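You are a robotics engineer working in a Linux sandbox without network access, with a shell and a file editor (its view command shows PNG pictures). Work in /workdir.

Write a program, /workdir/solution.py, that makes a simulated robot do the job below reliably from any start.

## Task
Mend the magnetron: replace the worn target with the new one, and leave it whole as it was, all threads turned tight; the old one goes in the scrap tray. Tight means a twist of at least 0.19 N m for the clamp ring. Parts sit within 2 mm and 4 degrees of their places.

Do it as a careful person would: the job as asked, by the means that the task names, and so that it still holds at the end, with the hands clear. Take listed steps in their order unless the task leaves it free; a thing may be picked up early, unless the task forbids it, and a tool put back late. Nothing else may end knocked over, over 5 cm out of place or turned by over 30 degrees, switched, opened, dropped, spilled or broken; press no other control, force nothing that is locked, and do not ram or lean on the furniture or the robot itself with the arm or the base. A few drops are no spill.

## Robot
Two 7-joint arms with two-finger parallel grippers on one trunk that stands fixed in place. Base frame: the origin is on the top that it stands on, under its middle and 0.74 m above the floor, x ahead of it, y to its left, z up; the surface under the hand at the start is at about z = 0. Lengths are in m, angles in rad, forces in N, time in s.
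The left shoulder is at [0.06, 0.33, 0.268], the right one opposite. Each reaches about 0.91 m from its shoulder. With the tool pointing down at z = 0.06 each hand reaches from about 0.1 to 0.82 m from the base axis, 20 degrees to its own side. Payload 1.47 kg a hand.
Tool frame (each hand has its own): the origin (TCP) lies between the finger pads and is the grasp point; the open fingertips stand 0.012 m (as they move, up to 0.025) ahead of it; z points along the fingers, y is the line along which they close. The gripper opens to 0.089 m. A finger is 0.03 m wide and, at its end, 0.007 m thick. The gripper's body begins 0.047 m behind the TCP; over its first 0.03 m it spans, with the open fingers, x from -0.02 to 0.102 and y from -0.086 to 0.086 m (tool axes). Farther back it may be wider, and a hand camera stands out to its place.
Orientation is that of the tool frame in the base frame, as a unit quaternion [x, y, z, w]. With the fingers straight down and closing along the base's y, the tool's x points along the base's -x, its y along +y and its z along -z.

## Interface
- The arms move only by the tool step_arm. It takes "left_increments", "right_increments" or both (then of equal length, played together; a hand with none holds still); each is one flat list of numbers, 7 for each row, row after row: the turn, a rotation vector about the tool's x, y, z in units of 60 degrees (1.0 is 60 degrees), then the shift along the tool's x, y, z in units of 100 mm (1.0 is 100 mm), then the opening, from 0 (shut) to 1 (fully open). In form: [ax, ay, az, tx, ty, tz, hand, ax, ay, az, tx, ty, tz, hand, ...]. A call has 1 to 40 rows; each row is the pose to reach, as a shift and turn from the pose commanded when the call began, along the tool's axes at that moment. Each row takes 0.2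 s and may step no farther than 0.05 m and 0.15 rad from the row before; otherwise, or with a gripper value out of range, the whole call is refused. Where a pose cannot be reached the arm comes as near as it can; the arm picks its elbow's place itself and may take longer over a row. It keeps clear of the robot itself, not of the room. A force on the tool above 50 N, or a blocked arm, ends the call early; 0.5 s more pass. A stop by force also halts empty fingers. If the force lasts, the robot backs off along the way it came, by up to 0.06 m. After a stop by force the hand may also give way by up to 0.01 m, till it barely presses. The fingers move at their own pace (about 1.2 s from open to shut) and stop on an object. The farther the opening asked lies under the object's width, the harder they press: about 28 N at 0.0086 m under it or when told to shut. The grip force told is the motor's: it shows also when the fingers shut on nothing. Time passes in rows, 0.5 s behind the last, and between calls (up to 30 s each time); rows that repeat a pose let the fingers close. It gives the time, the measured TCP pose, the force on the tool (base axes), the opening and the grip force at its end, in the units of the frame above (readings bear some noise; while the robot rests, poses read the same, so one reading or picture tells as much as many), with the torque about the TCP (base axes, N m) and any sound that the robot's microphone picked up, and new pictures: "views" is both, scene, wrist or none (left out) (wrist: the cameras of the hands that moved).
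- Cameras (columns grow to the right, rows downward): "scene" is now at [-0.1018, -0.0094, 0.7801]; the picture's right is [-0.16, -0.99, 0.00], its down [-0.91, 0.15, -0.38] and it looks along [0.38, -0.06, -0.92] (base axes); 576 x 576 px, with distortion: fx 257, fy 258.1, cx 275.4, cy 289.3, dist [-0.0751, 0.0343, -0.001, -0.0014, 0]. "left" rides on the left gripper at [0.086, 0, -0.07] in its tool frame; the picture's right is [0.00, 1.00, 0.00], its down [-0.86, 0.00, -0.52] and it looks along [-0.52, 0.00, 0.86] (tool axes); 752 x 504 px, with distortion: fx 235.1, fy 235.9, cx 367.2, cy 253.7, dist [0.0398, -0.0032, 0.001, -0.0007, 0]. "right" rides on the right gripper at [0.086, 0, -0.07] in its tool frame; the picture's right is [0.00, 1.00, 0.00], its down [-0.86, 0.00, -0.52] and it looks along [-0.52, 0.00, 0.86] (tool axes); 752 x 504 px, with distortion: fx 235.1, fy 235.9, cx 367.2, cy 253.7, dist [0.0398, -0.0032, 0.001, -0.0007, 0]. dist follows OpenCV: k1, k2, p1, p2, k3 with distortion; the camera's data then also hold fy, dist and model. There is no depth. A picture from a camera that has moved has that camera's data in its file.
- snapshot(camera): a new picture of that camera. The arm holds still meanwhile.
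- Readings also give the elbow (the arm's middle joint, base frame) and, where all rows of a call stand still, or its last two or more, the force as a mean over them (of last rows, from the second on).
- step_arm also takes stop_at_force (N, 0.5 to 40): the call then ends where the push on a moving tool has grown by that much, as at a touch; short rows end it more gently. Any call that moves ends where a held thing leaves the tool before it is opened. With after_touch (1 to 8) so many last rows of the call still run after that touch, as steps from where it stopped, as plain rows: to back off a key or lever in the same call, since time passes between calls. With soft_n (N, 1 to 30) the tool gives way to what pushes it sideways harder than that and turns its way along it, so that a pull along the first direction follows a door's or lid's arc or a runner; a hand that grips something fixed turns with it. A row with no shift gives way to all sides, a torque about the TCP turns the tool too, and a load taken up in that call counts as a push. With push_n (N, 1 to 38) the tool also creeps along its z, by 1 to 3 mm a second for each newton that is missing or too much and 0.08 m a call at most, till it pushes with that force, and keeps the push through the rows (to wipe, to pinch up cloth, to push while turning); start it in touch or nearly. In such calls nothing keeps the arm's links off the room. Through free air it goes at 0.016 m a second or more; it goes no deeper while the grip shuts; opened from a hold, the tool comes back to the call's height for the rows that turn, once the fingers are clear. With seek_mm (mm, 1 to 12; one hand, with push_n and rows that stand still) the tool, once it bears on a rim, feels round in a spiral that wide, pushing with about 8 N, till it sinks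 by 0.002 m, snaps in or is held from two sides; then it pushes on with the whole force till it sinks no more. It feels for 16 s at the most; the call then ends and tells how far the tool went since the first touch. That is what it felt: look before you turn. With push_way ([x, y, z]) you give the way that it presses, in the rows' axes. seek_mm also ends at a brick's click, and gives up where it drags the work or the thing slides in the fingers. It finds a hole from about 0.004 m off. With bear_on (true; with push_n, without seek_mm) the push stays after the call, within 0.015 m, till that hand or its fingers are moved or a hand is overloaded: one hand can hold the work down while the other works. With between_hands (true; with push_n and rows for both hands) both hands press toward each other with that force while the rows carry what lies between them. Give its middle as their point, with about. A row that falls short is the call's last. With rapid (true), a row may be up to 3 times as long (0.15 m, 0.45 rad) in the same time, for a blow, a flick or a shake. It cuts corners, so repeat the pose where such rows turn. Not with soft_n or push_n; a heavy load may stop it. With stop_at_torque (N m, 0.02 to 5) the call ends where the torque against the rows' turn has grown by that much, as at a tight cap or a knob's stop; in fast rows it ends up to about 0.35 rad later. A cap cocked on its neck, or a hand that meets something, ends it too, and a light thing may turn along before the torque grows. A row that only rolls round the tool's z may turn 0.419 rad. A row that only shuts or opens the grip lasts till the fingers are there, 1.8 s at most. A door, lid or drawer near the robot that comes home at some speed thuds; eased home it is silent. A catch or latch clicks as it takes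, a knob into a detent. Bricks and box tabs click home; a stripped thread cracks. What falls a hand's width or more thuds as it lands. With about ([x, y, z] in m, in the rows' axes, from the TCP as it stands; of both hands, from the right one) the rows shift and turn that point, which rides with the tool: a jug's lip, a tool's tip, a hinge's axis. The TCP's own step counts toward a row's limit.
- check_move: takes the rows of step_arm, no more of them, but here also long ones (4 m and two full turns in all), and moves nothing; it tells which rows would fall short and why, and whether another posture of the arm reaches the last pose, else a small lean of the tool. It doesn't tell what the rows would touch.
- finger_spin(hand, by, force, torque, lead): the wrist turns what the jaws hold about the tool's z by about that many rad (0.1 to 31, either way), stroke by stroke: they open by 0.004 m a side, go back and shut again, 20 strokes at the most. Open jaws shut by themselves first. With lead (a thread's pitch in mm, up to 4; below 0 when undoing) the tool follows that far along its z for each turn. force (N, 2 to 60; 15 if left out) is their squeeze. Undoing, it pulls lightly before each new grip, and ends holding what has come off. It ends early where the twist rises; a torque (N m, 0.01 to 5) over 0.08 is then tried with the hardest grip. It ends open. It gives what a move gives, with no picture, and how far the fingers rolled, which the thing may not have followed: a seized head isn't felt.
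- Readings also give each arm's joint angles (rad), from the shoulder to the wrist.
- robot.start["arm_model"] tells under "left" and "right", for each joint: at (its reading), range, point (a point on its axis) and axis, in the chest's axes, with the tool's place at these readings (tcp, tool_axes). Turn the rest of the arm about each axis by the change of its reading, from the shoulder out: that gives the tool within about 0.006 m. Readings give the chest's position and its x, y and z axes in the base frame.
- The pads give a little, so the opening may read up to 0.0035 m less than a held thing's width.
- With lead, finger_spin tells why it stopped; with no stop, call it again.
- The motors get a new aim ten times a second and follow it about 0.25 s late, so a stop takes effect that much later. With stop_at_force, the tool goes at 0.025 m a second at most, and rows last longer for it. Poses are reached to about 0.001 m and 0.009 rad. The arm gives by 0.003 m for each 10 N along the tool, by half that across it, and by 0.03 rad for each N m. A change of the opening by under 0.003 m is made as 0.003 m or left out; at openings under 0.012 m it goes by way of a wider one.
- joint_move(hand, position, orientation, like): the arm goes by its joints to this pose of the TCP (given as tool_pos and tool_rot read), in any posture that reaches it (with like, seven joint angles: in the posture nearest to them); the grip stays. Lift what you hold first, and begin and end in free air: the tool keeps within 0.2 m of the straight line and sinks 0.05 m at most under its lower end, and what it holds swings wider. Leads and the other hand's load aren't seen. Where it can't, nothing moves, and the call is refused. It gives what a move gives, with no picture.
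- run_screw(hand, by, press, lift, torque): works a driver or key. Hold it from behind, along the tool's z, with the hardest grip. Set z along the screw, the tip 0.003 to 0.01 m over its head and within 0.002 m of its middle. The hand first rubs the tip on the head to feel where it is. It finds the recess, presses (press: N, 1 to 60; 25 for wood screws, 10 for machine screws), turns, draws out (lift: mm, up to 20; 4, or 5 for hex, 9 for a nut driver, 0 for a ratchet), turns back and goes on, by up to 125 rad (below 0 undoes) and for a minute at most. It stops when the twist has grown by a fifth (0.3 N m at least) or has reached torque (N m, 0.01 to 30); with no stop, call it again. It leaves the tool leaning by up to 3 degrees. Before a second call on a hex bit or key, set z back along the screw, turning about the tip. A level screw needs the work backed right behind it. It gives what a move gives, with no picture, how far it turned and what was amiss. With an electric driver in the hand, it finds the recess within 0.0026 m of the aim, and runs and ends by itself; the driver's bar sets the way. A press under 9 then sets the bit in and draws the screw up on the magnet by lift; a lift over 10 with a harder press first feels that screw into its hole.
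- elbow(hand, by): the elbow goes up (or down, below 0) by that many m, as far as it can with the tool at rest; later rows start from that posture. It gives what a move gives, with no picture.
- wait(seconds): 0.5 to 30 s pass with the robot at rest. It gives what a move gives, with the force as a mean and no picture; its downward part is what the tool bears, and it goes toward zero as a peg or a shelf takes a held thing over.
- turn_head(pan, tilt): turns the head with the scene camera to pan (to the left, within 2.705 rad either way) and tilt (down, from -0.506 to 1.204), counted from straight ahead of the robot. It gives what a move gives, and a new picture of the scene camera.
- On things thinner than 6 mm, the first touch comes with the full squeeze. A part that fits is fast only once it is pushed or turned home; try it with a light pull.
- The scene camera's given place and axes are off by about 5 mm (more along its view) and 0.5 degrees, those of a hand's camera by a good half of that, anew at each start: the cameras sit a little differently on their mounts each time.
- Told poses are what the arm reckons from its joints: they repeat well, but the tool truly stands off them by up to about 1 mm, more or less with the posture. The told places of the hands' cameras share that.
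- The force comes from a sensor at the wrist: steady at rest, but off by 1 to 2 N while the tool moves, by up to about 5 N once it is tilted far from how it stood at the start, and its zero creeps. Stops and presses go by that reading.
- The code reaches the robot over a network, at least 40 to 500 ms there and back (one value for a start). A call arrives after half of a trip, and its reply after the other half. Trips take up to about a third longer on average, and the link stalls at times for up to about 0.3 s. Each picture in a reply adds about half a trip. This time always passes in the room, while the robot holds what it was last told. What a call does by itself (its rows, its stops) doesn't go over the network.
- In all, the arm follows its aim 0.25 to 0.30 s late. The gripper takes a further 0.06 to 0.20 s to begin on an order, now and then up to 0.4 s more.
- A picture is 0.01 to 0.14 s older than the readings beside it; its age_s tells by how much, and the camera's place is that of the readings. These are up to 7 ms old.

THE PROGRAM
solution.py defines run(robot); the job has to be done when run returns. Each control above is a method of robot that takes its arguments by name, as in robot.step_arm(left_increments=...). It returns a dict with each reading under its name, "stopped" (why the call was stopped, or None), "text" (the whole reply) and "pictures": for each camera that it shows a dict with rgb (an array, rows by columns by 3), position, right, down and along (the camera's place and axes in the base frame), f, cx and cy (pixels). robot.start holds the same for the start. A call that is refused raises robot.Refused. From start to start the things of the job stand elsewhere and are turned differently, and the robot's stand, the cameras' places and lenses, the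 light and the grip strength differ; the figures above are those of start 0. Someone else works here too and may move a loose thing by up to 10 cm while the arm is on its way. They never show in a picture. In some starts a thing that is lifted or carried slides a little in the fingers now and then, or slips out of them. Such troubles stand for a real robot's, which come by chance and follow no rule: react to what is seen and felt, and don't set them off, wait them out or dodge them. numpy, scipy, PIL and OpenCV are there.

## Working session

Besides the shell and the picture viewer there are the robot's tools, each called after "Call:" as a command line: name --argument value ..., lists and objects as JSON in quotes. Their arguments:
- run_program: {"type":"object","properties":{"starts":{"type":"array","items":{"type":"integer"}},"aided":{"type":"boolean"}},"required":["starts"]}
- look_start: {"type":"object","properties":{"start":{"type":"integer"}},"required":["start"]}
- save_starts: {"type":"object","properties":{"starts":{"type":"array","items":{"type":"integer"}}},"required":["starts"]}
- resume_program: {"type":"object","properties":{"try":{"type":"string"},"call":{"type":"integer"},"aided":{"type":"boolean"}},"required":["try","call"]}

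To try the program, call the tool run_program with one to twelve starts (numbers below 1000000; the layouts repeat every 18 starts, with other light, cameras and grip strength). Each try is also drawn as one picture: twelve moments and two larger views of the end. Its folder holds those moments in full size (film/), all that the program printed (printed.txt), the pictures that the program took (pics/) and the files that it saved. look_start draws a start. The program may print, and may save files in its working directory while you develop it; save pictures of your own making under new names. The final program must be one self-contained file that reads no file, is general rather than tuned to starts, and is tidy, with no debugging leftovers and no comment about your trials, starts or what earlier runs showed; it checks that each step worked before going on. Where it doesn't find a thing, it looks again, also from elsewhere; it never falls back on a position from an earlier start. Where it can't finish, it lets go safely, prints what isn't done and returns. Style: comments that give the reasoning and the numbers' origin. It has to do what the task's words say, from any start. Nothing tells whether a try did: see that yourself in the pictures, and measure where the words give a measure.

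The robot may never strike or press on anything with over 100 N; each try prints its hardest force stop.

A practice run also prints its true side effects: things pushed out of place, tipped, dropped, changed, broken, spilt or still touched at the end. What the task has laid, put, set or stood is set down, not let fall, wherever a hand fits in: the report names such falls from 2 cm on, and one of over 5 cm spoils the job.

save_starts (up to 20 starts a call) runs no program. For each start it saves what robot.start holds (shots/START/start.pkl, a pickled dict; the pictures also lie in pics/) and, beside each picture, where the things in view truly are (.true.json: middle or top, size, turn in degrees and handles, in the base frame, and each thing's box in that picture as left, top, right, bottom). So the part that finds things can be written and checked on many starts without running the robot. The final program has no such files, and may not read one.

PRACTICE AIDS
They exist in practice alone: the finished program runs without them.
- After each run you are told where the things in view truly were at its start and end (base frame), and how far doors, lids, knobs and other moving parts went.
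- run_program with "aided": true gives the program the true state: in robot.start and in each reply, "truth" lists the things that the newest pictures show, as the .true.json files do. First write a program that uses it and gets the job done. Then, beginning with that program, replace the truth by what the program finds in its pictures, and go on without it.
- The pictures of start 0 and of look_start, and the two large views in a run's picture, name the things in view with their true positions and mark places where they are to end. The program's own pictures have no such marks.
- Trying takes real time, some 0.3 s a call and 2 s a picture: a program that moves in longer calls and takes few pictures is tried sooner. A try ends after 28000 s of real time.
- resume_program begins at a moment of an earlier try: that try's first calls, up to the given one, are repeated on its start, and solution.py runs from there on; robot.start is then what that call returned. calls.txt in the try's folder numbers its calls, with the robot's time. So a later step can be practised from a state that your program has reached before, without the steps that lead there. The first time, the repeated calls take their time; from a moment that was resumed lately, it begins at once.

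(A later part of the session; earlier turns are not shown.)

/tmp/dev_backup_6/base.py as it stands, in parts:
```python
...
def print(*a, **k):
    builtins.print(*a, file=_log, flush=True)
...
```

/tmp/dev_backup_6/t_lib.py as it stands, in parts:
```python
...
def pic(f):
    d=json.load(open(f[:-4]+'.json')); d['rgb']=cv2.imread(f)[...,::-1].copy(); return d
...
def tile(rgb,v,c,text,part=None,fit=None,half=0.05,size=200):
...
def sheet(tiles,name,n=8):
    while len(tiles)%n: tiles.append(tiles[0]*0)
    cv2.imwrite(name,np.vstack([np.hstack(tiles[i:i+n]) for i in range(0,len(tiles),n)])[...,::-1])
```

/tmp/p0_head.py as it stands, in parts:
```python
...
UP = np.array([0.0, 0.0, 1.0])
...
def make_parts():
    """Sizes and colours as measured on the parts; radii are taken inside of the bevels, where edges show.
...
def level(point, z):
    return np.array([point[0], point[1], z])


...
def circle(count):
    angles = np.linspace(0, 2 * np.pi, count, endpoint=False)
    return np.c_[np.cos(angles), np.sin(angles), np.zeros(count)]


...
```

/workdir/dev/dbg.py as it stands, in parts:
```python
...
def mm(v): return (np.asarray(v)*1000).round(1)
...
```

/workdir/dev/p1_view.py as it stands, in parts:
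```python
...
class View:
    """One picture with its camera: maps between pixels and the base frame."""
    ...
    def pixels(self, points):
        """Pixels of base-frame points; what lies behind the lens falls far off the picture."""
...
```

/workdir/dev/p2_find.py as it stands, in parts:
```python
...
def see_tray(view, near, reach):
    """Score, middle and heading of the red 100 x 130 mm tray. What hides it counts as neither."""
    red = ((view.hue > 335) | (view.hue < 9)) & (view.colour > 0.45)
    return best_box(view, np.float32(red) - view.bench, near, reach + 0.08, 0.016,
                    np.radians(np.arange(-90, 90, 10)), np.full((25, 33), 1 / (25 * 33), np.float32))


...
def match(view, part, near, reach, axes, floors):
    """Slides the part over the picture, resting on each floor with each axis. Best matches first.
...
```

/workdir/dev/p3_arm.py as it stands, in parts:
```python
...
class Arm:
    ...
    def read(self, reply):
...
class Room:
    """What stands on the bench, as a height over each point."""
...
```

View /workdir/runs/042_start7104/film.png

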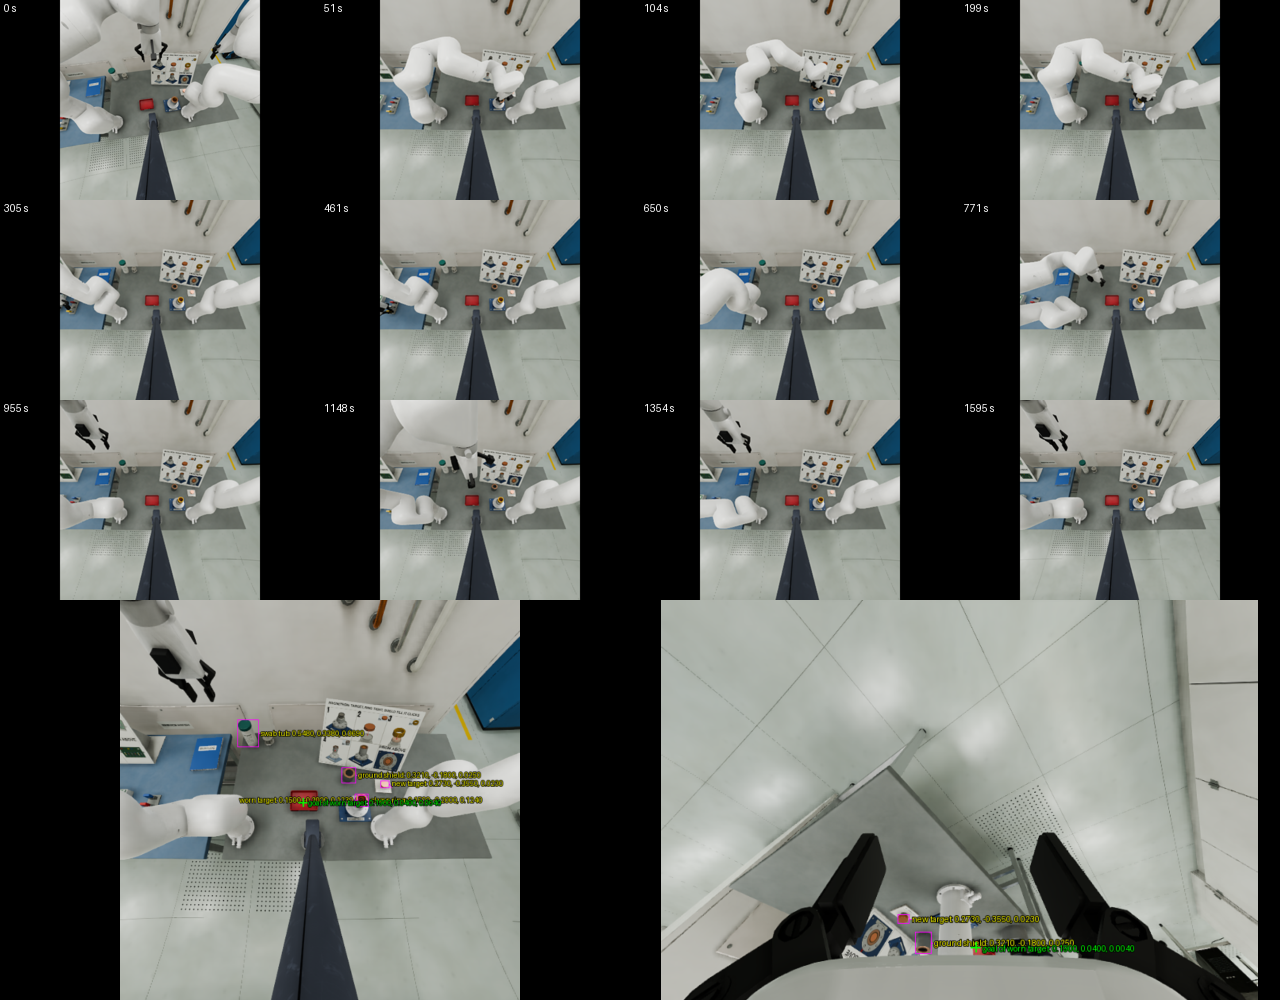

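```bash
cd /workdir && cat > /tmp/t3.py <<'E'
exec(open('/workdir/dev/t_lib.py').read())
tiles=[]
for f in sorted(glob.glob('runs/042_start7108/pics/*_scene.png'))[1:]:
    p=pic(f); v=View(p); s,m,a=see_tray(v,[0.19,0.14],0.3); print(f,round(s,2),mm(m),round(np.degrees(a)))
    tiles.append(tile(p['rgb'],v,[0.19,0.12,0.01],os.path.basename(f),half=0.25,size=280))
sheet(tiles,'/tmp/s.png',5)
tiles=[]
for s in range(6001,6013):
    f=sorted(glob.glob('runs/039_start%d/pics/*_scene.png'%s))[1]; p=pic(f); v=View(p)
    import re
    # the magnetron's place from the first survey of that try
    sh=make_parts()[0]; room=Room([])
    best=max((match(v,sh,np.array([0.15,y,0.11]),0.015,[UP],[0.085])[0] for y in (-0.2,-0.1,0,0.1,0.2)),key=lambda f:f.score)
    im=p['rgb'].copy()
    for q in v.pixels(level(best.place,0)+0.6*circle(120)): cv2.circle(im,tuple(q.astype(int).tolist()),1,(0,255,255),-1)
    tiles.append(cv2.resize(im[120:420],(432,225)))
sheet(tiles,'/tmp/s2.png',3)
E
python3 /tmp/t3.py; sed -n '424,432p;826,829p' runs/042_start7108/log.txt | sed 's/J \[.*E \[[^]]*\]//' | cut -c1-220; grep -nE "TROUBLE|FAULT|sight" runs/042_start7106/log.txt | cut -c1-160 | sed -n '1,60p' | grep -A3 -E "TROUBLE|FAULT" | head -50
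```

```text
runs/042_start7108/pics/014_scene.png 0.98 [190. 140.   0.] 0
runs/042_start7108/pics/199_scene.png 0.98 [194. 152.   0.] 0
runs/042_start7108/pics/410_scene.png 0.59 [184.2 195.8   0. ] 10
runs/042_start7108/pics/578_scene.png 0.59 [184.2 195.8   0. ] 10
runs/042_start7108/pics/761_scene.png 0.92 [172.6 250.1   0. ] 30
      #346 t=688.5 l [361.3  99.5  74.4] e [-0.4  0.  -0.4] yaw -15 tilt [-0.1 -0.1] F [-0.7 -0.4  0.3] Tz -0.01 op 0.076 0.1 {'stop_at_force': 6} 
      #347 t=691.0 l [362.   99.3  41.5] e [ 0.3 -0.2 -0. ] yaw -15 tilt [-0.1  0. ] F [-0.3  0.   0.6] Tz -0.01 op 0.076 0.0 {'stop_at_force': 5} 
      #348 t=693.0 l [361.9  99.3  41.8] e [ 0.2 -0.2  0.3] yaw -15 tilt [ 0.3 -0. ] F [ 0.4 -0.1  0.2] Tz 0.0 op 0.0572 27.0  
      #349 t=694.9 l [361.9  99.5  57.4] e [ 0.2  0.  -0.1] yaw -15 tilt [ 0.2 -0. ] F [-0.6  0.3 -1.8] Tz -0.01 op 0.0572 27.3   HELD shield [-2.   0.  17.4] tilt 0
      check 3 [ 0.15  -0.1    0.19   0.524  0.   ] every row is in reach
FAULT shield at [169.8 -81.3 188.8]
      #351 t=697.8 l [ 149.  -100.3  189. ] e [-0.9 -0.3 -1. ] yaw 30 tilt [0.3 0.3] F [-0.5 -0.2  0.5] Tz -0.01 op 0.0668 0.0   HELD shield [ 182.3 -253.4  152.8] tilt 78
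!! TROUBLE Lost('the shield slipped out of the fingers') TRUE@0 [0.182, 0.211, 0.038] yaw -68.0 tilt 78
      #352 t=698.9 l [ 149.8 -100.5  189.3] e [ 0.8 -0.2  0.3] yaw 30 tilt [0.3 0.2] F [-0.2  0.   0.2] Tz -0.01 op 0.0788 0.1  
FAULT shield at [167.5 -78.5 188.7]
      #689 t=1494.3 l [ 150.9 -100.6  190.5] e [ 1.  -0.6  0.5] yaw 30 tilt [0.1 0.3] F [ 0.3 -0.4 -0.3] Tz -0.01 op 0.0664 0.0   HELD shield [ 196.4 -155.3  164.6] tilt 175
!! TROUBLE Lost('the shield slipped out of the fingers') TRUE@0 [0.243, 0.133, 0.027] yaw -177.0 tilt 175
      #690 t=1495.5 l [ 150.9 -100.6  190.6] e [0.  0.  0.1] yaw 30 tilt [0.1 0.1] F [ 0.2 -0.5  0. ] Tz 0.0 op 0.0784 0.0  
262:FAULT clamp ring at [183.6 148.2 158.7]
264:!! TROUBLE Lost('the clamp ring slipped out of the fingers') TRUE@0 [0.241, 0.066, 0.009] yaw -169.0 tilt 180
285:   sight clamp ring 0.64 [241.2  66.1   5.6] tilt 179 to 136 TRUE@0 [0.241, 0.066, 0.009] yaw -169.0 tilt 180
297:   sight clamp ring 0.76 [241.3  67.4   8.3] tilt 179 to -54 TRUE@0 [0.241, 0.066, 0.009] yaw -169.0 tilt 180
300:   sight clamp ring 0.70 [241.2  67.9   8.4] tilt 180 to -9 TRUE@0 [0.241, 0.066, 0.009] yaw -169.0 tilt 180
--
406:FAULT clamp ring at [269.1 -16.4 118.7]
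408:!! TROUBLE Lost('the clamp ring slipped out of the fingers') TRUE@0 [0.248, -0.049, 0.009] yaw -87.0 tilt 180
429:   sight clamp ring 0.62 [249.1 -48.6   8.2] tilt 178 to -52 TRUE@0 [0.248, -0.049, 0.009] yaw -87.0 tilt 180
441:   sight clamp ring 0.76 [247.9 -48.6  13.8] tilt 176 to -119 TRUE@0 [0.248, -0.049, 0.009] yaw -87.0 tilt 180
444:   sight clamp ring 0.78 [247.7 -48.6  13.1] tilt 176 to -91 TRUE@0 [0.248, -0.049, 0.009] yaw -87.0 tilt 180
450:FAULT clamp ring at [313.1 -98.8 101.6]
452:!! TROUBLE Lost('the clamp ring slipped out of the fingers') TRUE@0 [0.03, -0.24, 0.025] yaw -141.0 tilt 89
485:   sight clamp ring 0.83 [  30.1 -239.2   22.9] tilt 91 to -15 TRUE@0 [0.03, -0.241, 0.024] yaw -105.0 tilt 90
559:!! TROUBLE Lost("the clamp ring is out of both arms' reach") TRUE@0 [0.028, -0.242, 0.024] yaw -111.0 tilt 90
592:   sight clamp ring 0.80 [  28.4 -242.6   21.4] tilt 91 to -21 TRUE@0 [0.028, -0.242, 0.024] yaw -111.0 tilt 90
698:!! TROUBLE Lost("the clamp ring is out of both arms' reach") TRUE@0 [0.028, -0.242, 0.024] yaw -111.0 tilt 90
731:   sight clamp ring 0.79 [  28.4 -240.2   22.6] tilt 91 to -20 TRUE@0 [0.028, -0.242, 0.024] yaw -111.0 tilt 90
822:!! TROUBLE Lost("the clamp ring is out of both arms' reach") TRUE@0 [0.028, -0.242, 0.024] yaw -111.0 tilt 90
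914:   sight clamp ring 0.89 [  28.3 -238.9   23.6] tilt 91 to -20 TRUE@0 [0.028, -0.242, 0.024] yaw -111.0 tilt 90
1022:!! TROUBLE Lost("the clamp ring is out of both arms' reach") TRUE@0 [0.028, -0.242, 0.024] yaw -111.0 tilt 90
1114:   sight clamp ring 0.92 [  28.7 -239.4   23.2] tilt 91 to -21 TRUE@0 [0.028, -0.242, 0.024] yaw -111.0 tilt 90
1206:!! TROUBLE Lost("the clamp ring is out of both arms' reach") TRUE@0 [0.028, -0.242, 0.024] yaw -111.0 tilt 90
1298:   sight clamp ring 0.89 [  28.2 -239.3   23.5] tilt 91 to -21 TRUE@0 [0.028, -0.242, 0.024] yaw -111.0 tilt 90
1398:!! TROUBLE Lost("the clamp ring is out of both arms' reach") TRUE@0 [0.028, -0.242, 0.024] yaw -111.0 tilt 90
1490:   sight clamp ring 0.41 [  19.8 -246.9   35.1] tilt 61 to -34 TRUE@0 [0.028, -0.242, 0.024] yaw -111.0 tilt 90
1586:!! TROUBLE Lost("the clamp ring is out of both arms' reach") TRUE@0 [0.028, -0.242, 0.024] yaw -111.0 tilt 90
1674:   sight clamp ring 0.34 [  18.9 -240.5   40.1] tilt 60 to -33 TRUE@0 [0.028, -0.242, 0.024] yaw -111.0 tilt 90
1782:!! TROUBLE Lost("the clamp ring is out of both arms' reach") TRUE@0 [0.028, -0.242, 0.024] yaw -111.0 tilt 90
```

View /tmp/s.png

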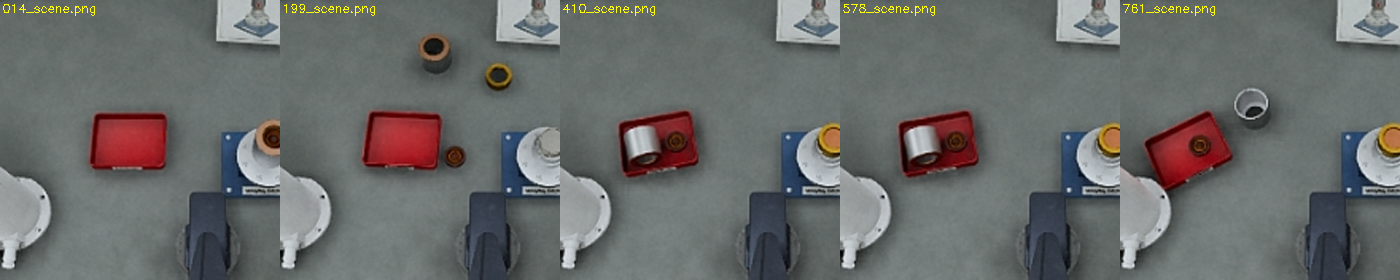

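View /tmp/s2.png

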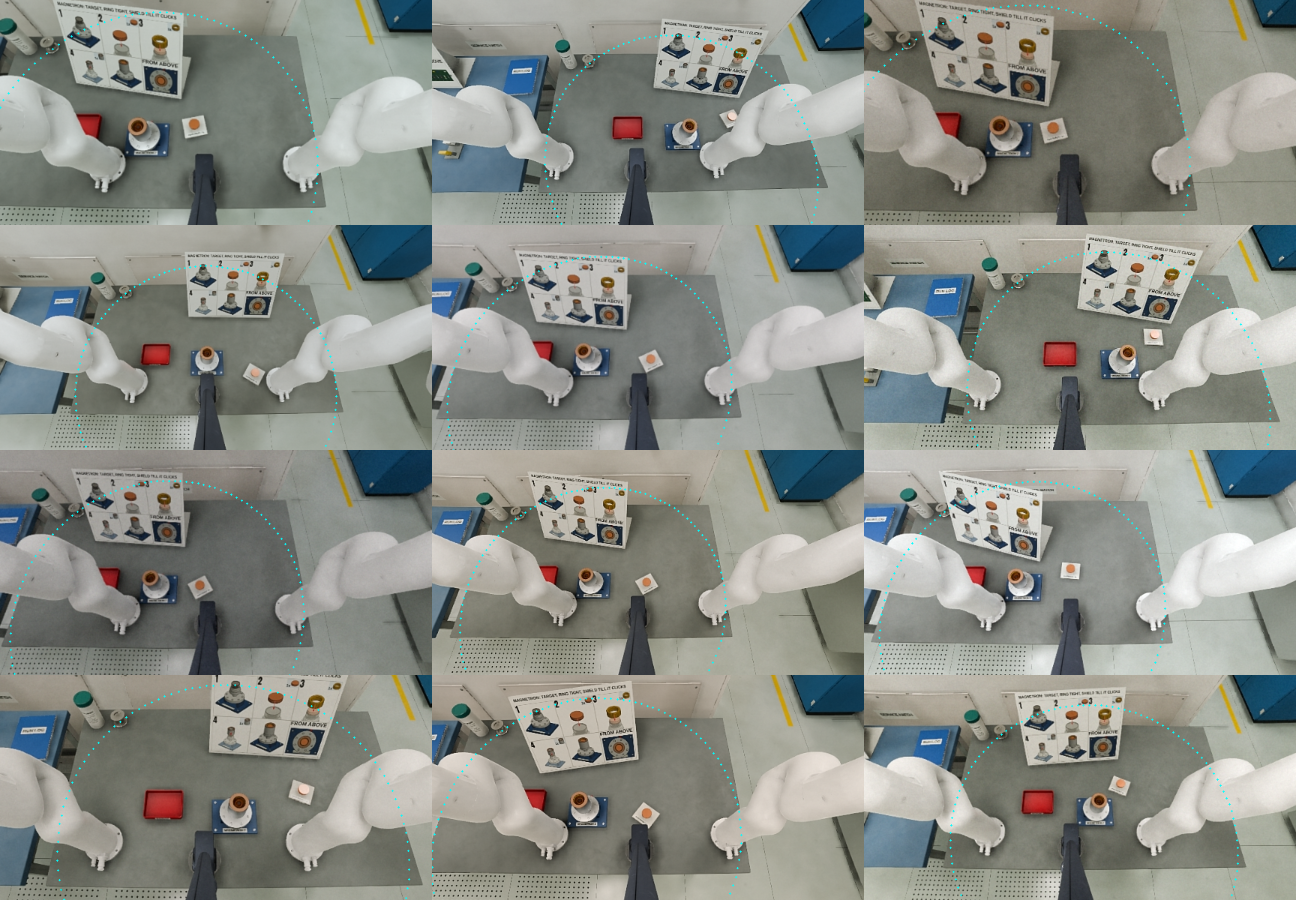

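```bash
cd /workdir && wc -l dev/p*.py && cat dev/p4_job.py
```

```text
  139 dev/p0_head.py
   81 dev/p1_view.py
  187 dev/p2_find.py
  409 dev/p3_arm.py
  843 dev/p4_job.py
 1659 total
# ---------------------------------------------------------------- the job

POST = 0.018      # height of the post on which the new target lies
PITCH = 0.0012    # the ring's thread: 3 turns raise it by 3.5 mm
TIGHT = 0.29      # N m: half as much again as asked, and less than the ring comes with
# Leans at picking up and at setting down. Leaning gets the camera past what is in its way. Changing
# the lean tips a part over by a quarter turn; at either end the hand just clears the bench.
LEANS = [(lean, lean) for lean in (0.0, -0.25, 0.25, -0.5, 0.5, -0.8)]
TURNS = [(np.pi / 6, -np.pi / 3), (-np.pi / 3, np.pi / 6)]

Option = namedtuple("Option", "cost arm pose hold")


def distinct(options):
    """The five cheapest options that differ from each other in yaw or place."""
    chosen = []
    for option in sorted(options, key=lambda option: option.cost):
        pose = option.pose
        if all(abs(pose[3] - other.pose[3]) > 0.5 or apart(pose, other.pose) > 0.04 for other in chosen):
            chosen.append(option)
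    return chosen[:5]


class Job:
    def __init__(self, robot):
        self.robot = robot
        self.shield, self.ring, self.worn, self.new = self.parts = make_parts()
        self.room = Room(self.parts)
        self.arms = [Arm(robot, "left"), Arm(robot, "right")]
        self.main = None     # the arm that works at the magnetron
        self.arm = None      # the arm that is out
        self.yaws = None     # first, middle and last yaw of a stroke of the main arm's wrist there
        self.ready = False   # the magnetron has been measured
        self.views = []      # for the survey: one from each hand, then those from the head
        self.plain = None    # the head's view of the bench as it was at first
        self.glance = None   # the last close view of a loose part
        self.duds = []       # places that only seemed to hold the magnetron
        self.grips = []      # (arms, pose) of those tried, so that a second go differs from the first

    # ------------------------------------------------------------ finding things

    def scene(self, pan=0.0, before=None):
        return View(self.robot.turn_head(pan=pan, tilt=1.2)["pictures"]["scene"], before=before)

    def look_round(self):
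        """Takes a view from each hand and turns both arms away."""
        for arm in self.arms:
            # The hand is about to turn round: up over the leaflet, and back from the wall.
            with suppress(Short):
                arm.move(np.r_[min(arm.pose[0], 0.34), arm.pose[1], 0.42, arm.pose[3:]])
        views = []
        for arm in self.arms:
            arm.swing(READY)
            views.append(arm.look())
            arm.swing(FOLDING)
            arm.swing(FOLDED)
        return views

    def survey(self):
        """Finds leaflet, magnetron, tray and new target. Each call adds a view with the head turned anew."""
        self.stow()
        self.views = self.views or self.look_round()
        self.views.append(self.scene((0.0, 0.5, -0.5)[(len(self.views) - 2) % 3]))
        score, foot, angle = max(map(see_leaflet, self.views[2:]), key=lambda seen: seen[0])
        log("leaflet", score, foot, np.degrees(angle), true("leaflet"))  #DBG
        if score < 0.4:
            raise Trouble("the leaflet is not in sight")
        self.room.leaflet = Frame(foot, turn(angle * UP))
        self.room.cathode = level(self.find(self.shield, self.shield.seat - self.shield.height / 2), 0.0)
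        self.note_seats()
        if not self.find_tray(self.views, [0.25, 0.0], 0.6):
            raise Trouble("the scrap tray is not in sight")
        self.room.rest = self.find(self.new, POST)
        self.new.place, self.new.axis = self.room.rest, UP
        self.main = max(self.arms, key=lambda arm: apart(arm.base, self.room.cathode))

    def note_seats(self):
        for part in (self.shield, self.ring, self.worn):
            part.place, part.axis, part.lost = self.room.seat(part), UP, False

    def find_tray(self, views, near, reach):
        score, middle, angle = max((see_tray(view, near, reach) for view in views), key=lambda seen: seen[0])
        log("tray", score, middle, np.degrees(angle), true("scrap tray"))  #DBG
        # The tray's walls shift it by up to 8 mm in a near picture; that is no sign of a move.
        if score > 0.4 and (self.room.tray is None or apart(middle, self.room.tray.place) > 0.015):
            self.room.tray = Frame(level(middle, 0.004), turn(angle * UP))
        return score > 0.4

    def mistaken(self, view, part, place):
        """Whether a look-alike lies in that line of sight: the leaflet, the magnetron or another part.

        Seen from above, the rest's square plate also passes for a shield on its side.
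        """
        room = self.room
        if room.backdrop(view.along(place, 0.0), 0.0) > 0.02:
            return True
        spots = [(other.place + up * other.height * UP, 0.8 * other.radius + 0.004) for other in self.parts
                 for up in (0.0, 0.5) if other is not part and other.place is not None and not other.lost
                 and not (part.hole and other.mounted)]
        if room.cathode is not None and not room.crowns(place):
            spots += [(level(room.cathode, z), 0.024) for z in np.arange(0.05, 0.135, 0.01)]
        if room.rest is not None and part.grey:
            spots.append((level(room.rest, 0.005), 0.024))
        return any(apart(view.along(place, spot[2]), spot) < radius for spot, radius in spots)

    def guesses(self, part, view, tiles, axes):
        """Where the part may be, by one view. Things that merely share its colour score less than 0.25."""
        return [fit for fit in candidates(view, part, tiles, axes)
                if fit.score > 0.25 and not self.mistaken(view, part, fit.place)]

    def find(self, part, floor):
        """The place at that height that looks most like the upright part in all first views together."""
        tiles = self.room.tiles(floor)
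        places = [fit.place for view in self.views for fit in self.guesses(part, view, tiles, [UP])
                  if all(apart(fit.place, dud) > 0.03 for dud in self.duds)]
        if not places:
            raise Trouble("the %s is not in sight" % part.name)
        fits = [[match(view, part, place, 0.015, [UP], [floor])[0] for view in self.views]
                for place in places]
        best = max(fits, key=lambda fits: sum(fit.score ** 2 for fit in fits))
        log("found", part.name, [(mm(fit.place)[:2].tolist(), round(fit.score, 2)) for fit in best], true(part))  #DBG
        return np.average([fit.place for fit in best], axis=0, weights=[fit.score ** 2 for fit in best])

    def view_over(self, part, point):
        """A view from as near above a point as the hand gets, with the least in its way; or None."""
        room, plans = self.room, []
        for arm in self.arms:
            poses = np.array([np.r_[point + 0.08 * UP + back * heading(yaw), yaw, lean]
                              for yaw in arm.yaws(point, step=30)
                              for back, lean in ((0.0, 0.0), (0.0, -0.5), (0.06, 0.0), (0.06, 0.4))])
            poses[:, 2] += np.maximum(room.sunk([hand_points(pose, OPEN) for pose in poses], 0.02), 0)
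            options = []
            for pose in filter(arm.spans, poses[poses[:, 2] < point[2] + 0.25]):
                cost = 2 * np.abs(pose[:3] - point).sum() + room.hidden(point, pose, part.name)
                cost += 0.1 * abs(pose[4]) + 0.2 * arm.strain(pose) + 0.2 * (arm is not self.main)
                options.append(Option(cost, arm, pose, None))
            plans += distinct(options)
        for _, arm, pose, _ in sorted(plans, key=lambda plan: plan.cost):
            self.use(arm, point)
            arm.spread(OPEN)
            way = self.route([arm.pose], pose, OPEN, None)
            if way:
                with suppress(Short):
                    arm.travel(*way)
                return arm.look()
        return None

    def search(self, part):
        """Looks for a part that is not where it was: from the head, then closely at each likely place."""
        def misses(place):
            return np.sum(apart(place, part.misses) < 0.02)

        def promise(fit):
            # The bare cathode looks much like any of the parts, so it counts for half.
            return fit.score / (1 + room.crowns(fit.place) + 0.2 * misses(fit.place))

        room, seat = self.room, self.room.seat(part)
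        tiles = room.tiles(0.0)
        if apart(part.place, seat) < 0.12 and part.place[2] > 0.1:
            # It may have fallen on the magnetron, and a ring may have knocked the target out of it.
            tiles = np.vstack([tiles, seat - part.height / 2 * UP, level(seat, 0.125)])
            self.new.home &= part is not self.ring
        part.mounted, part.home, part.remote, part.astray = False, False, False, True
        part.misses.append(part.place)
        stuck = misses(part.place) > 2
        if stuck and part is self.worn and room.in_tray(part.place, 0.01) and part.place[2] < 0.03:
            # It has fallen where it belongs, and too near to a wall for the fingers.
            part.home, part.lost, part.astray = True, False, False
            return
        vantages = [level(part.place, 0.12)] + [np.array([0.27, y, 0.12]) for y in (-0.45, -0.15, 0.15, 0.45)]
        vantages.sort(key=lambda vantage: apart(vantage, part.place))
        self.stow()
        view, found, tried = self.scene(before=self.plain), [], []
        for look in range(15):
            found += self.guesses(part, view, tiles, stances(part, 16)) if view else []
            found = [fit for fit in found if all(apart(fit.place, place) > 0.015 for place in tried)]
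            log("   guesses", [(mm(fit.place).tolist(), round(float(fit.score), 2), round(fit.axis[2])) for fit in sorted(found, key=lambda fit: -fit.score)[:6]], true(part))  #DBG
            # The part may be hidden, so every third look is a wide one from elsewhere. After vain
            # tries at one place, the wide ones come first.
            if vantages and (stuck or not found or look % 3 == 2):
                view = self.view_over(part, vantages.pop(0))
            elif found:
                _, part.place, part.axis = max(found, key=promise)
                tried.append(part.place)
                view = self.view_over(part, part.place)
                if view and self.recognise(part, view):
                    break
            else:
                view = None
        else:
            raise Trouble("the %s is nowhere in sight" % part.name)
        part.lost = False
        if misses(part.place) > 1:
            # The tray is loose, too, and may be what stands in the fingers' way.
            self.find_tray([view], part.place, 0.05)
        # A ring at the start of its thread stands 4 mm high, and on the target 7 mm.
        height = part.place[2] - seat[2]
        if part.axis[2] > 0.99 and apart(part.place, seat) < 0.005 and -0.004 < height < 0.01:
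            part.place, part.axis, part.mounted, part.astray = seat, UP, True, False

    def recognise(self, part, view):
        """Notes how a loose part lies in a close view; tells whether it is there."""
        floor = part.floor()
        axes, floors = [part.axis], [floor - 0.01, floor, floor + 0.01]
        if part.astray:
            axes += stances(part, 24, propped=True)
            floors = [floor, 0.0, 0.012]
            if apart(part.place, self.room.cathode) < 0.1:
                floors += [0.055, 0.11, 0.125]   # the magnetron's flange, collar and top
        fit = identify(view, part, axes, floors)
        log("   sight", part.name, "%.2f" % fit.score, mm(fit.place), "tilt %.0f to %.0f" % (np.degrees(np.arccos(fit.axis[2])), np.degrees(bearing(fit.axis))), true(part))  #DBG
        dump(part, "astray" if part.astray else "sight")  #DBG
        if fit.score < part.sure or self.mistaken(view, part, fit.place):
            return False
        if part.astray:
            # A disc is the same either way up, and a view from the side doesn't tell a ring's ends apart.
            end_on = abs(fit.axis @ unit(view.place - fit.place)) > 0.5
            known = fit.axis if part.hole and end_on else part.axis if part.hole else UP
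            part.axis = fit.axis if fit.axis @ known >= 0 else -fit.axis
        self.glance = view
        self.locate(part, fit.place, floor)
        return True

    def locate(self, part, seen, floor):
        """Sets a part on what it stands on, as the line of sight is surer than the distance.

        The distance is good to 6 mm once the camera's error is known, and else to 12 mm.
        """
        arm, room, part.place = self.arm, self.room, seen
        slack, ground = 0.012 if arm.bias is None else 0.006, room.ground(seen)
        # A disc this near to the rest's middle can only be on top of its post.
        perched = not part.hole and apart(seen, room.rest) < part.radius
        floor = POST if perched else ground if part.astray else floor
        if floor > ground + 0.006 and abs(part.floor() - floor) < slack:
            part.place = self.glance.along(seen, floor + part.stature(part.axis))
        elif part.floor() < ground + slack:
            part.place = self.glance.along(seen, ground + part.stature(part.axis))
        # The other arm's camera gets its error from the first part that it sees in a known place.
        if arm.bias is None and not part.astray:
            arm.bias = (seen - part.place) @ arm.tool.axes
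            log("bias of helper", mm(arm.bias))  #DBG

    def sight(self, part):
        if not self.recognise(part, self.arm.look()):
            raise Lost(part, "is not where it was")

    def measure(self, part, near, reach):
        """The place of an upright part in the fingers or on the magnetron, or None.

        These hide its lower end, which is left out except for the shield with its faint inner edge.
        """
        view, floors = self.arm.look(), near[2] - part.height / 2 + np.arange(-0.012, 0.013, 0.004)
        fit = refine(view, part, match(view, part, near, reach, [UP], floors)[0], whole=part.grey)
        log("   measure", part.name, "%.2f" % fit.score, mm(fit.place), np.degrees(fit.axis[:2]).round(1), true(part))  #DBG
        dump(part, "measure")  #DBG
        return fit.place if fit.score > 0.35 else None

    def gauge(self):
        """Looks at the part between the fingers and notes where it sits."""
        arm = self.arm
        place = self.measure(arm.hold.part, arm.load(), 0.01)
        if place is not None:
            arm.hold = arm.hold._replace(place=arm.tool.axes.T @ (place - arm.tool.place))
            log("   hold", mm(arm.hold.place), "nominal", mm(hold_on(arm.hold.part).place))  #DBG

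    # ------------------------------------------------------------ carrying things
< truncated lines 274-523 >
...)]
        if len(free) < 6:
            raise Trouble("the wrist has no room to turn at the magnetron")
        # 5 degrees at either end are left to spare.
        self.yaws = np.linspace(free[0] + np.radians(5), free[-1] - np.radians(5), 3)

    def strokes(self):
        """The turns made before each stroke: up to twice the thread's 3, in case the fingers slip."""
        return np.arange(0, 6, np.ptp(self.yaws) / (2 * np.pi))

    def find_axis(self):
        """Finds the magnetron's axis and height in the main arm's own readings."""
        arm, shield = self.main, self.shield
        self.find_stroke()
        # The camera's error turns with the hand, so looks from two sides part it from the place.
        rows, seen = [], []
        for yaw in self.yaws[::2]:
            arm.travel(np.r_[self.room.cathode[:2], 0.18, yaw, 0.0], still=1)
            place = self.measure(shield, self.room.seat(shield), 0.025)
            if place is None:
                self.duds.append(self.room.cathode)
                raise Trouble("the magnetron is not where it seemed to be")
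            rows.append(np.c_[np.eye(2), arm.tool.axes[:2, :2]])
            seen.append(place[:2])
        self.room.cathode = level(np.linalg.solve(np.vstack(rows), np.concatenate(seen)), 0.0)
        log("axis by sight", mm(self.room.cathode))  #DBG
        self.room.cathode[2] = self.feel_shield()
        # Fingers that shut on the shield draw the tool onto its axis, along their closing line.
        lines, offsets = [], []
        for yaw in self.yaws[[0, 2, 1]]:
            self.reach_for(shield, yaw)
            arm.grip(hold_on(shield))
            lines.append(arm.tool.axes[:2, 1])
            offsets.append(lines[-1] @ arm.tool.place[:2])
            arm.spread(OPEN)
        self.room.cathode[:2] = np.linalg.lstsq(lines, offsets, rcond=None)[0]
        log("axis by touch", mm(self.room.cathode), mm(np.array(lines) @ self.room.cathode[:2] - offsets), np.degrees(self.yaws))  #DBG
        self.note_seats()
        self.learn_bias(shield)
        # A view takes 20 MB, so only the one that searches compare with is kept.
        self.ready, self.plain, self.views = True, self.views[2], []

    def off_seat(self, part):
        """Where the camera sees a mounted part, counted from its seat."""
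        place = self.measure(part, self.room.seat(part), 0.012)
        if place is None:
            raise Lost(part, "is not seen on the magnetron")
        return place - self.room.seat(part)

    def learn_bias(self, part):
        """Takes the camera's error from a part that is known to be in its seat."""
        arm = self.main
        miss = self.off_seat(part) @ arm.tool.axes
        arm.bias = miss if arm.bias is None else arm.bias + miss
        log("bias", part.name, mm(arm.bias))  #DBG

    def reach_for(self, part, yaw=None):
        """Puts the open fingers round a part on the magnetron."""
        arm, low = self.main, self.at_seat(part, yaw)
        over = raised(low, part.height - part.tips + 0.013)
        if self.arm is arm and apart(arm.pose, low) < 0.01 and abs(arm.pose[4]) < 0.1:
            arm.travel(raised(arm.pose, max(over[2] - arm.pose[2], 0.0)))
        else:
            self.go_over(low)
        arm.jaws = 2 * part.radius + ROOMY
        arm.travel(over, still=3)
        arm.travel(low, step=0.004, stop_at_force=5)

    def take_off_shield(self):
        self.reach_for(self.shield)
        self.main.grip(hold_on(self.shield))
        self.lift()
        self.set_aside()

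    def take_off_ring(self):
        """Unscrews the right-hand thread stroke by stroke, with a light pull after each."""
        arm, ring = self.main, self.ring
        first, _, last = self.yaws
        self.reach_for(ring)
        if ring.home:
            self.learn_bias(ring)
        ring.home = False
        for turns in self.strokes():
            start = raised(self.at_seat(ring, first), min(turns, 3) * PITCH)
            arm.travel(start)
            arm.grip(hold_on(ring))
            # Rising a little more than the thread does keeps the ring from falling back into it.
            arm.move(start + [0, 0, 0.0016, last - first, 0])
            if not arm.move(raised(arm.pose, 0.008), step=0.001, stop_at_force=4):
                break
            arm.spread(2 * ring.radius + 0.012)
        else:
            raise Trouble("the clamp ring doesn't come loose")
        log("ring free after", turns)  #DBG
        ring.mounted = False
        self.set_aside()

    def tray_spots(self):
        """Spots in the tray: its middle, or a little off where that is too near to a base."""
        return [self.room.tray.place + self.room.tray.axes @ [x, y, 0.0]
                for x, y in ((0, 0), (0.008, 0.02), (0.008, -0.02), (-0.008, 0.02), (-0.008, -0.02))]

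    def check_tray(self):
        """The tray is loose, so it is looked for again: from the hand, or else from the head."""
        near = self.room.tray.place
        if not (self.find_tray([self.arm.look()], near, 0.12) or self.find_tray([self.scene()], near, 0.3)):
            raise Trouble("the scrap tray is not in sight")

    def scrap_worn_target(self):
        worn = self.worn
        self.fetch(worn, self.arms, LEANS, lambda arm, hold: self.setdowns(arm, hold, self.tray_spots()))
        self.hover(self.tray_spots())
        self.check_tray()
        self.put(self.tray_spots())
        self.check_tray()
        if not self.room.in_tray(worn.place, worn.radius - 0.006):
            raise Trouble("the worn target is not in the tray")
        worn.home = True

    def offer(self, part, rim, sunk):
        """Lowers a part onto the magnetron, feels round till sunk(its height over its seat), and lets go.

        Off the axis it bears at the height "rim" over its seat.
        """
        arm, seat = self.main, self.room.seat(part)
        self.fetch(part, [arm], LEANS[:1], lambda *_: [raised(self.at_seat(part), rim)])
        self.go_over(self.at_seat(part))
        for _ in range(3):
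            arm.move(raised(self.at_seat(part), rim + 0.014), step=0.01)
            self.gauge()
            low = pose_for(seat, self.yaws[1], 0.0, arm.hold.place)
            arm.settle(raised(low, rim + 0.004))
            arm.touch(rim + 0.008)
            log("   offered at", mm(arm.tool.place - low[:3]), true(part))  #DBG
            arm.move(arm.pose, still=3, push_n=5, seek_mm=3)
            arm.ease()
            log("   sought", mm(arm.tool.place - low[:3]), arm.force)  #DBG
            self.gauge()
            log("   gap", mm(arm.load() - seat))  #DBG
            if sunk(arm.load()[2] - seat[2]):
                part.place, part.axis, part.mounted = seat, UP, True
                return arm.spread(2 * part.radius + 0.014)
        raise Trouble("the %s doesn't go into its place" % part.name)

    def held_all_round(self):
        """Whether the pocket's wall stops the target on all four sides.

        Against a wall, 3 mm build up 4 N or more; sliding on the rim takes under 2 N.
        """
        arm, middle, pushes = self.main, self.main.pose, []
        for way in circle(4):
            arm.move(middle + np.r_[0.003 * way, 0, 0], step=0.001, still=1)
            pushes.append(-arm.force @ way)
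        arm.move(middle, step=0.001)
        log("   pushes", np.round(pushes, 1))  #DBG
        return min(pushes[0] + pushes[2], pushes[1] + pushes[3]) > 5

    def fit_new_target(self):
        arm, new = self.main, self.new
        self.offer(new, 0.002, lambda height: height < 0.004 and self.held_all_round())
        arm.travel(raised(arm.pose, 0.012))
        # With its foot hidden in the pocket, the target is seen up to 3.5 mm off.
        if np.linalg.norm(self.off_seat(new)) > 0.006:
            raise Lost(new, "has left its pocket")
        new.home = True

    def tighten(self):
        """One stroke in steps of 3 degrees, reading the twist at rest; tells whether the ring is tight."""
        arm, ring = self.main, self.ring
        first, _, last = self.yaws
        arm.travel(self.at_seat(ring, last))
        free = arm.twist
        arm.grip(hold_on(ring))
        while arm.twist - free < TIGHT and arm.pose[3] > first:
            arm.move(arm.pose - [0, 0, 0, 0.05, 0], still=1)
        twist = arm.twist - free
        log("   twist", twist, true(ring))  #DBG
        print("The clamp ring takes a twist of %.2f N m." % twist)
        arm.spread(2 * ring.radius + ROOMY)
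        return twist >= TIGHT

    def screw_down(self):
        """Turns the ring down stroke by stroke, slowly once it seems snug; tells whether it gets tight."""
        arm, ring = self.main, self.ring
        first, _, last = self.yaws
        for turns in self.strokes():
            start = raised(self.at_seat(ring, last), max(3 - turns, 0) * PITCH)
            arm.travel(start)
            arm.grip(hold_on(ring))
            # Sinking 1.6 mm bears on the ring with about 4 N, so that the thread catches.
            end = start + [0, 0, -0.002, first - last, 0]
            snug = arm.move(raised(start, -0.0016), end, stop_at_torque=0.15)
            arm.spread(2 * ring.radius + 0.012)
            log("   turned", turns, snug, true(ring))  #DBG
            if snug and self.tighten():
                return True
        return False

    def fit_ring(self):
        arm, ring = self.main, self.ring
        # On the start of its thread the ring stands up to 4 mm high, on top of the target 7 mm.
        if ring.mounted:
            self.reach_for(ring)
        else:
            self.offer(ring, 0.007, lambda height: height < 0.0053)
        tight = self.screw_down()
        arm.travel(self.at_seat(ring))
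        # A target on the rim of its pocket would hold the ring 2 mm high, so both are fitted again.
        if not tight or self.off_seat(ring)[2] > 0.0014:
            self.new.home = False
            raise Trouble("the clamp ring doesn't come down tight")
        ring.home = True

    def fit_shield(self):
        arm, shield, clicks = self.main, self.shield, self.main.clicks
        self.offer(shield, 0.045, lambda height: height < 0.006)
        arm.travel(raised(arm.pose, TRAVEL - arm.pose[2]), step=0.015)
        self.feel_shield()
        # A push fit takes 35 N at the most; each millimetre adds about 2 N.
        for _ in range(25):
            if arm.clicks > clicks or arm.force[2] > 40:
                break
            arm.move(raised(arm.pose, -0.001), still=1)
        log("   pressed", arm.force, arm.clicks - clicks)  #DBG
        arm.move(raised(arm.pose, 0.03), step=0.005)
        proud = self.feel_shield()
        log("   shield proud by", mm(proud))  #DBG
        arm.travel(raised(arm.pose, 0.04))
        # Till it clicks, the shield stands 1.2 mm proud. Once clicked, it has the task's 2 mm.
        if proud > (0.002 if arm.clicks > clicks else 0.0006):
            raise Trouble("the shield doesn't click home")
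        print("The shield is home, within %.1f mm of its old height." % abs(1000 * proud))
        shield.home = True

    # ------------------------------------------------------------ the order of work

    def step(self):
        """Does what the state of the parts calls for."""
        shield, ring, worn, new = self.parts
        lost = [part for part in self.parts if part.lost]
        misplaced = [part for part in self.parts if part.astray or part.remote]
        log("==", [(part.name, "".join(k[0] for k in ("mounted", "home", "lost", "astray", "remote") if getattr(part, k))) for part in self.parts])  #DBG
        if not self.ready:
            self.survey()
            self.find_axis()
        elif lost:
            self.search(lost[0])
        elif misplaced:
            self.tidy(misplaced[0])
        elif shield.mounted:
            self.take_off_shield()
        elif ring.mounted and not new.home:
            self.take_off_ring()
        elif not worn.home:
            self.scrap_worn_target()
        elif not new.home:
            self.fit_new_target()
        elif not ring.home:
            self.fit_ring()
        else:
            self.fit_shield()

    def back_off(self):
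        """Frees the hand: it lets go of what is mounted, rises, and sets down what it still holds."""
        arm = self.arm
        if not arm.hold or arm.hold.part.mounted:
            arm.spread(max(arm.opening, arm.jaws) + 0.012)
        with suppress(Short):
            arm.move(raised(arm.pose, np.clip(TRAVEL - arm.pose[2], 0.0, 0.07)), step=0.012)
        if arm.hold:
            self.set_aside()
        self.withdraw()

    def work(self):
        """Steps on till all parts are home. The job itself has 7 steps; the rest are for troubles."""
        troubles, upset = Counter(), False
        for _ in range(80):
            try:
                if upset and self.arm:
                    self.back_off()
                upset = False
                if all(part.home for part in self.parts):
                    return self.withdraw()
                self.step()
            except (Trouble, self.robot.Refused) as trouble:
                log("!! TROUBLE", repr(trouble), true(trouble.part) if isinstance(trouble, Lost) else "")  #DBG
                print("Trouble: %s." % trouble)
                upset = True
                if isinstance(trouble, Lost):
                    trouble.part.lost = True
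                troubles[str(trouble)] += 1
                if troubles[str(trouble)] == 8:
                    raise
        raise Trouble("too much has gone wrong")

    def lower_anywhere(self):
        """Lets go of the held part on the bench, as near to a free spot as the arm gets."""
        arm = self.arm
        for spot in self.parking(arm, arm.hold.part)[:1]:
            with suppress(Short):
                goal = np.r_[level(spot, TRAVEL), arm.pose[3:]]
                arm.move(*self.room.way(arm.pose, goal, spot[0], arm.opening, arm.hold))
        if arm.touch(arm.pose[2], 1.0):
            arm.spread(arm.hold.width + ROOMY)

    def give_up(self):
        """Leaves the hand empty and clear."""
        for _ in range(2):
            with suppress(Trouble, self.robot.Refused):
                return self.back_off()
            with suppress(Trouble, self.robot.Refused):
                if self.arm.hold:
                    self.lower_anywhere()


def run(robot):
    job = Job(robot)
    debug(robot, job)  #DBG
    try:
        job.work()
    except Exception as trouble:   # whatever ends the work, the hand has to let go safely
        import traceback; traceback.print_exc()  #DBG
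        if job.arm:
            job.give_up()
        tasks = [(job.worn, "scrapping the worn target"), (job.new, "fitting the new target"),
                 (job.ring, "tightening the clamp ring on it"), (job.shield, "pressing the shield home")]
        undone = [task for part, task in tasks if not (part.home and (job.new.home or part is job.worn))]
        print("Stopped: %s. Not done: %s." % (trouble, ", ".join(undone) or "clearing the hand"))
```

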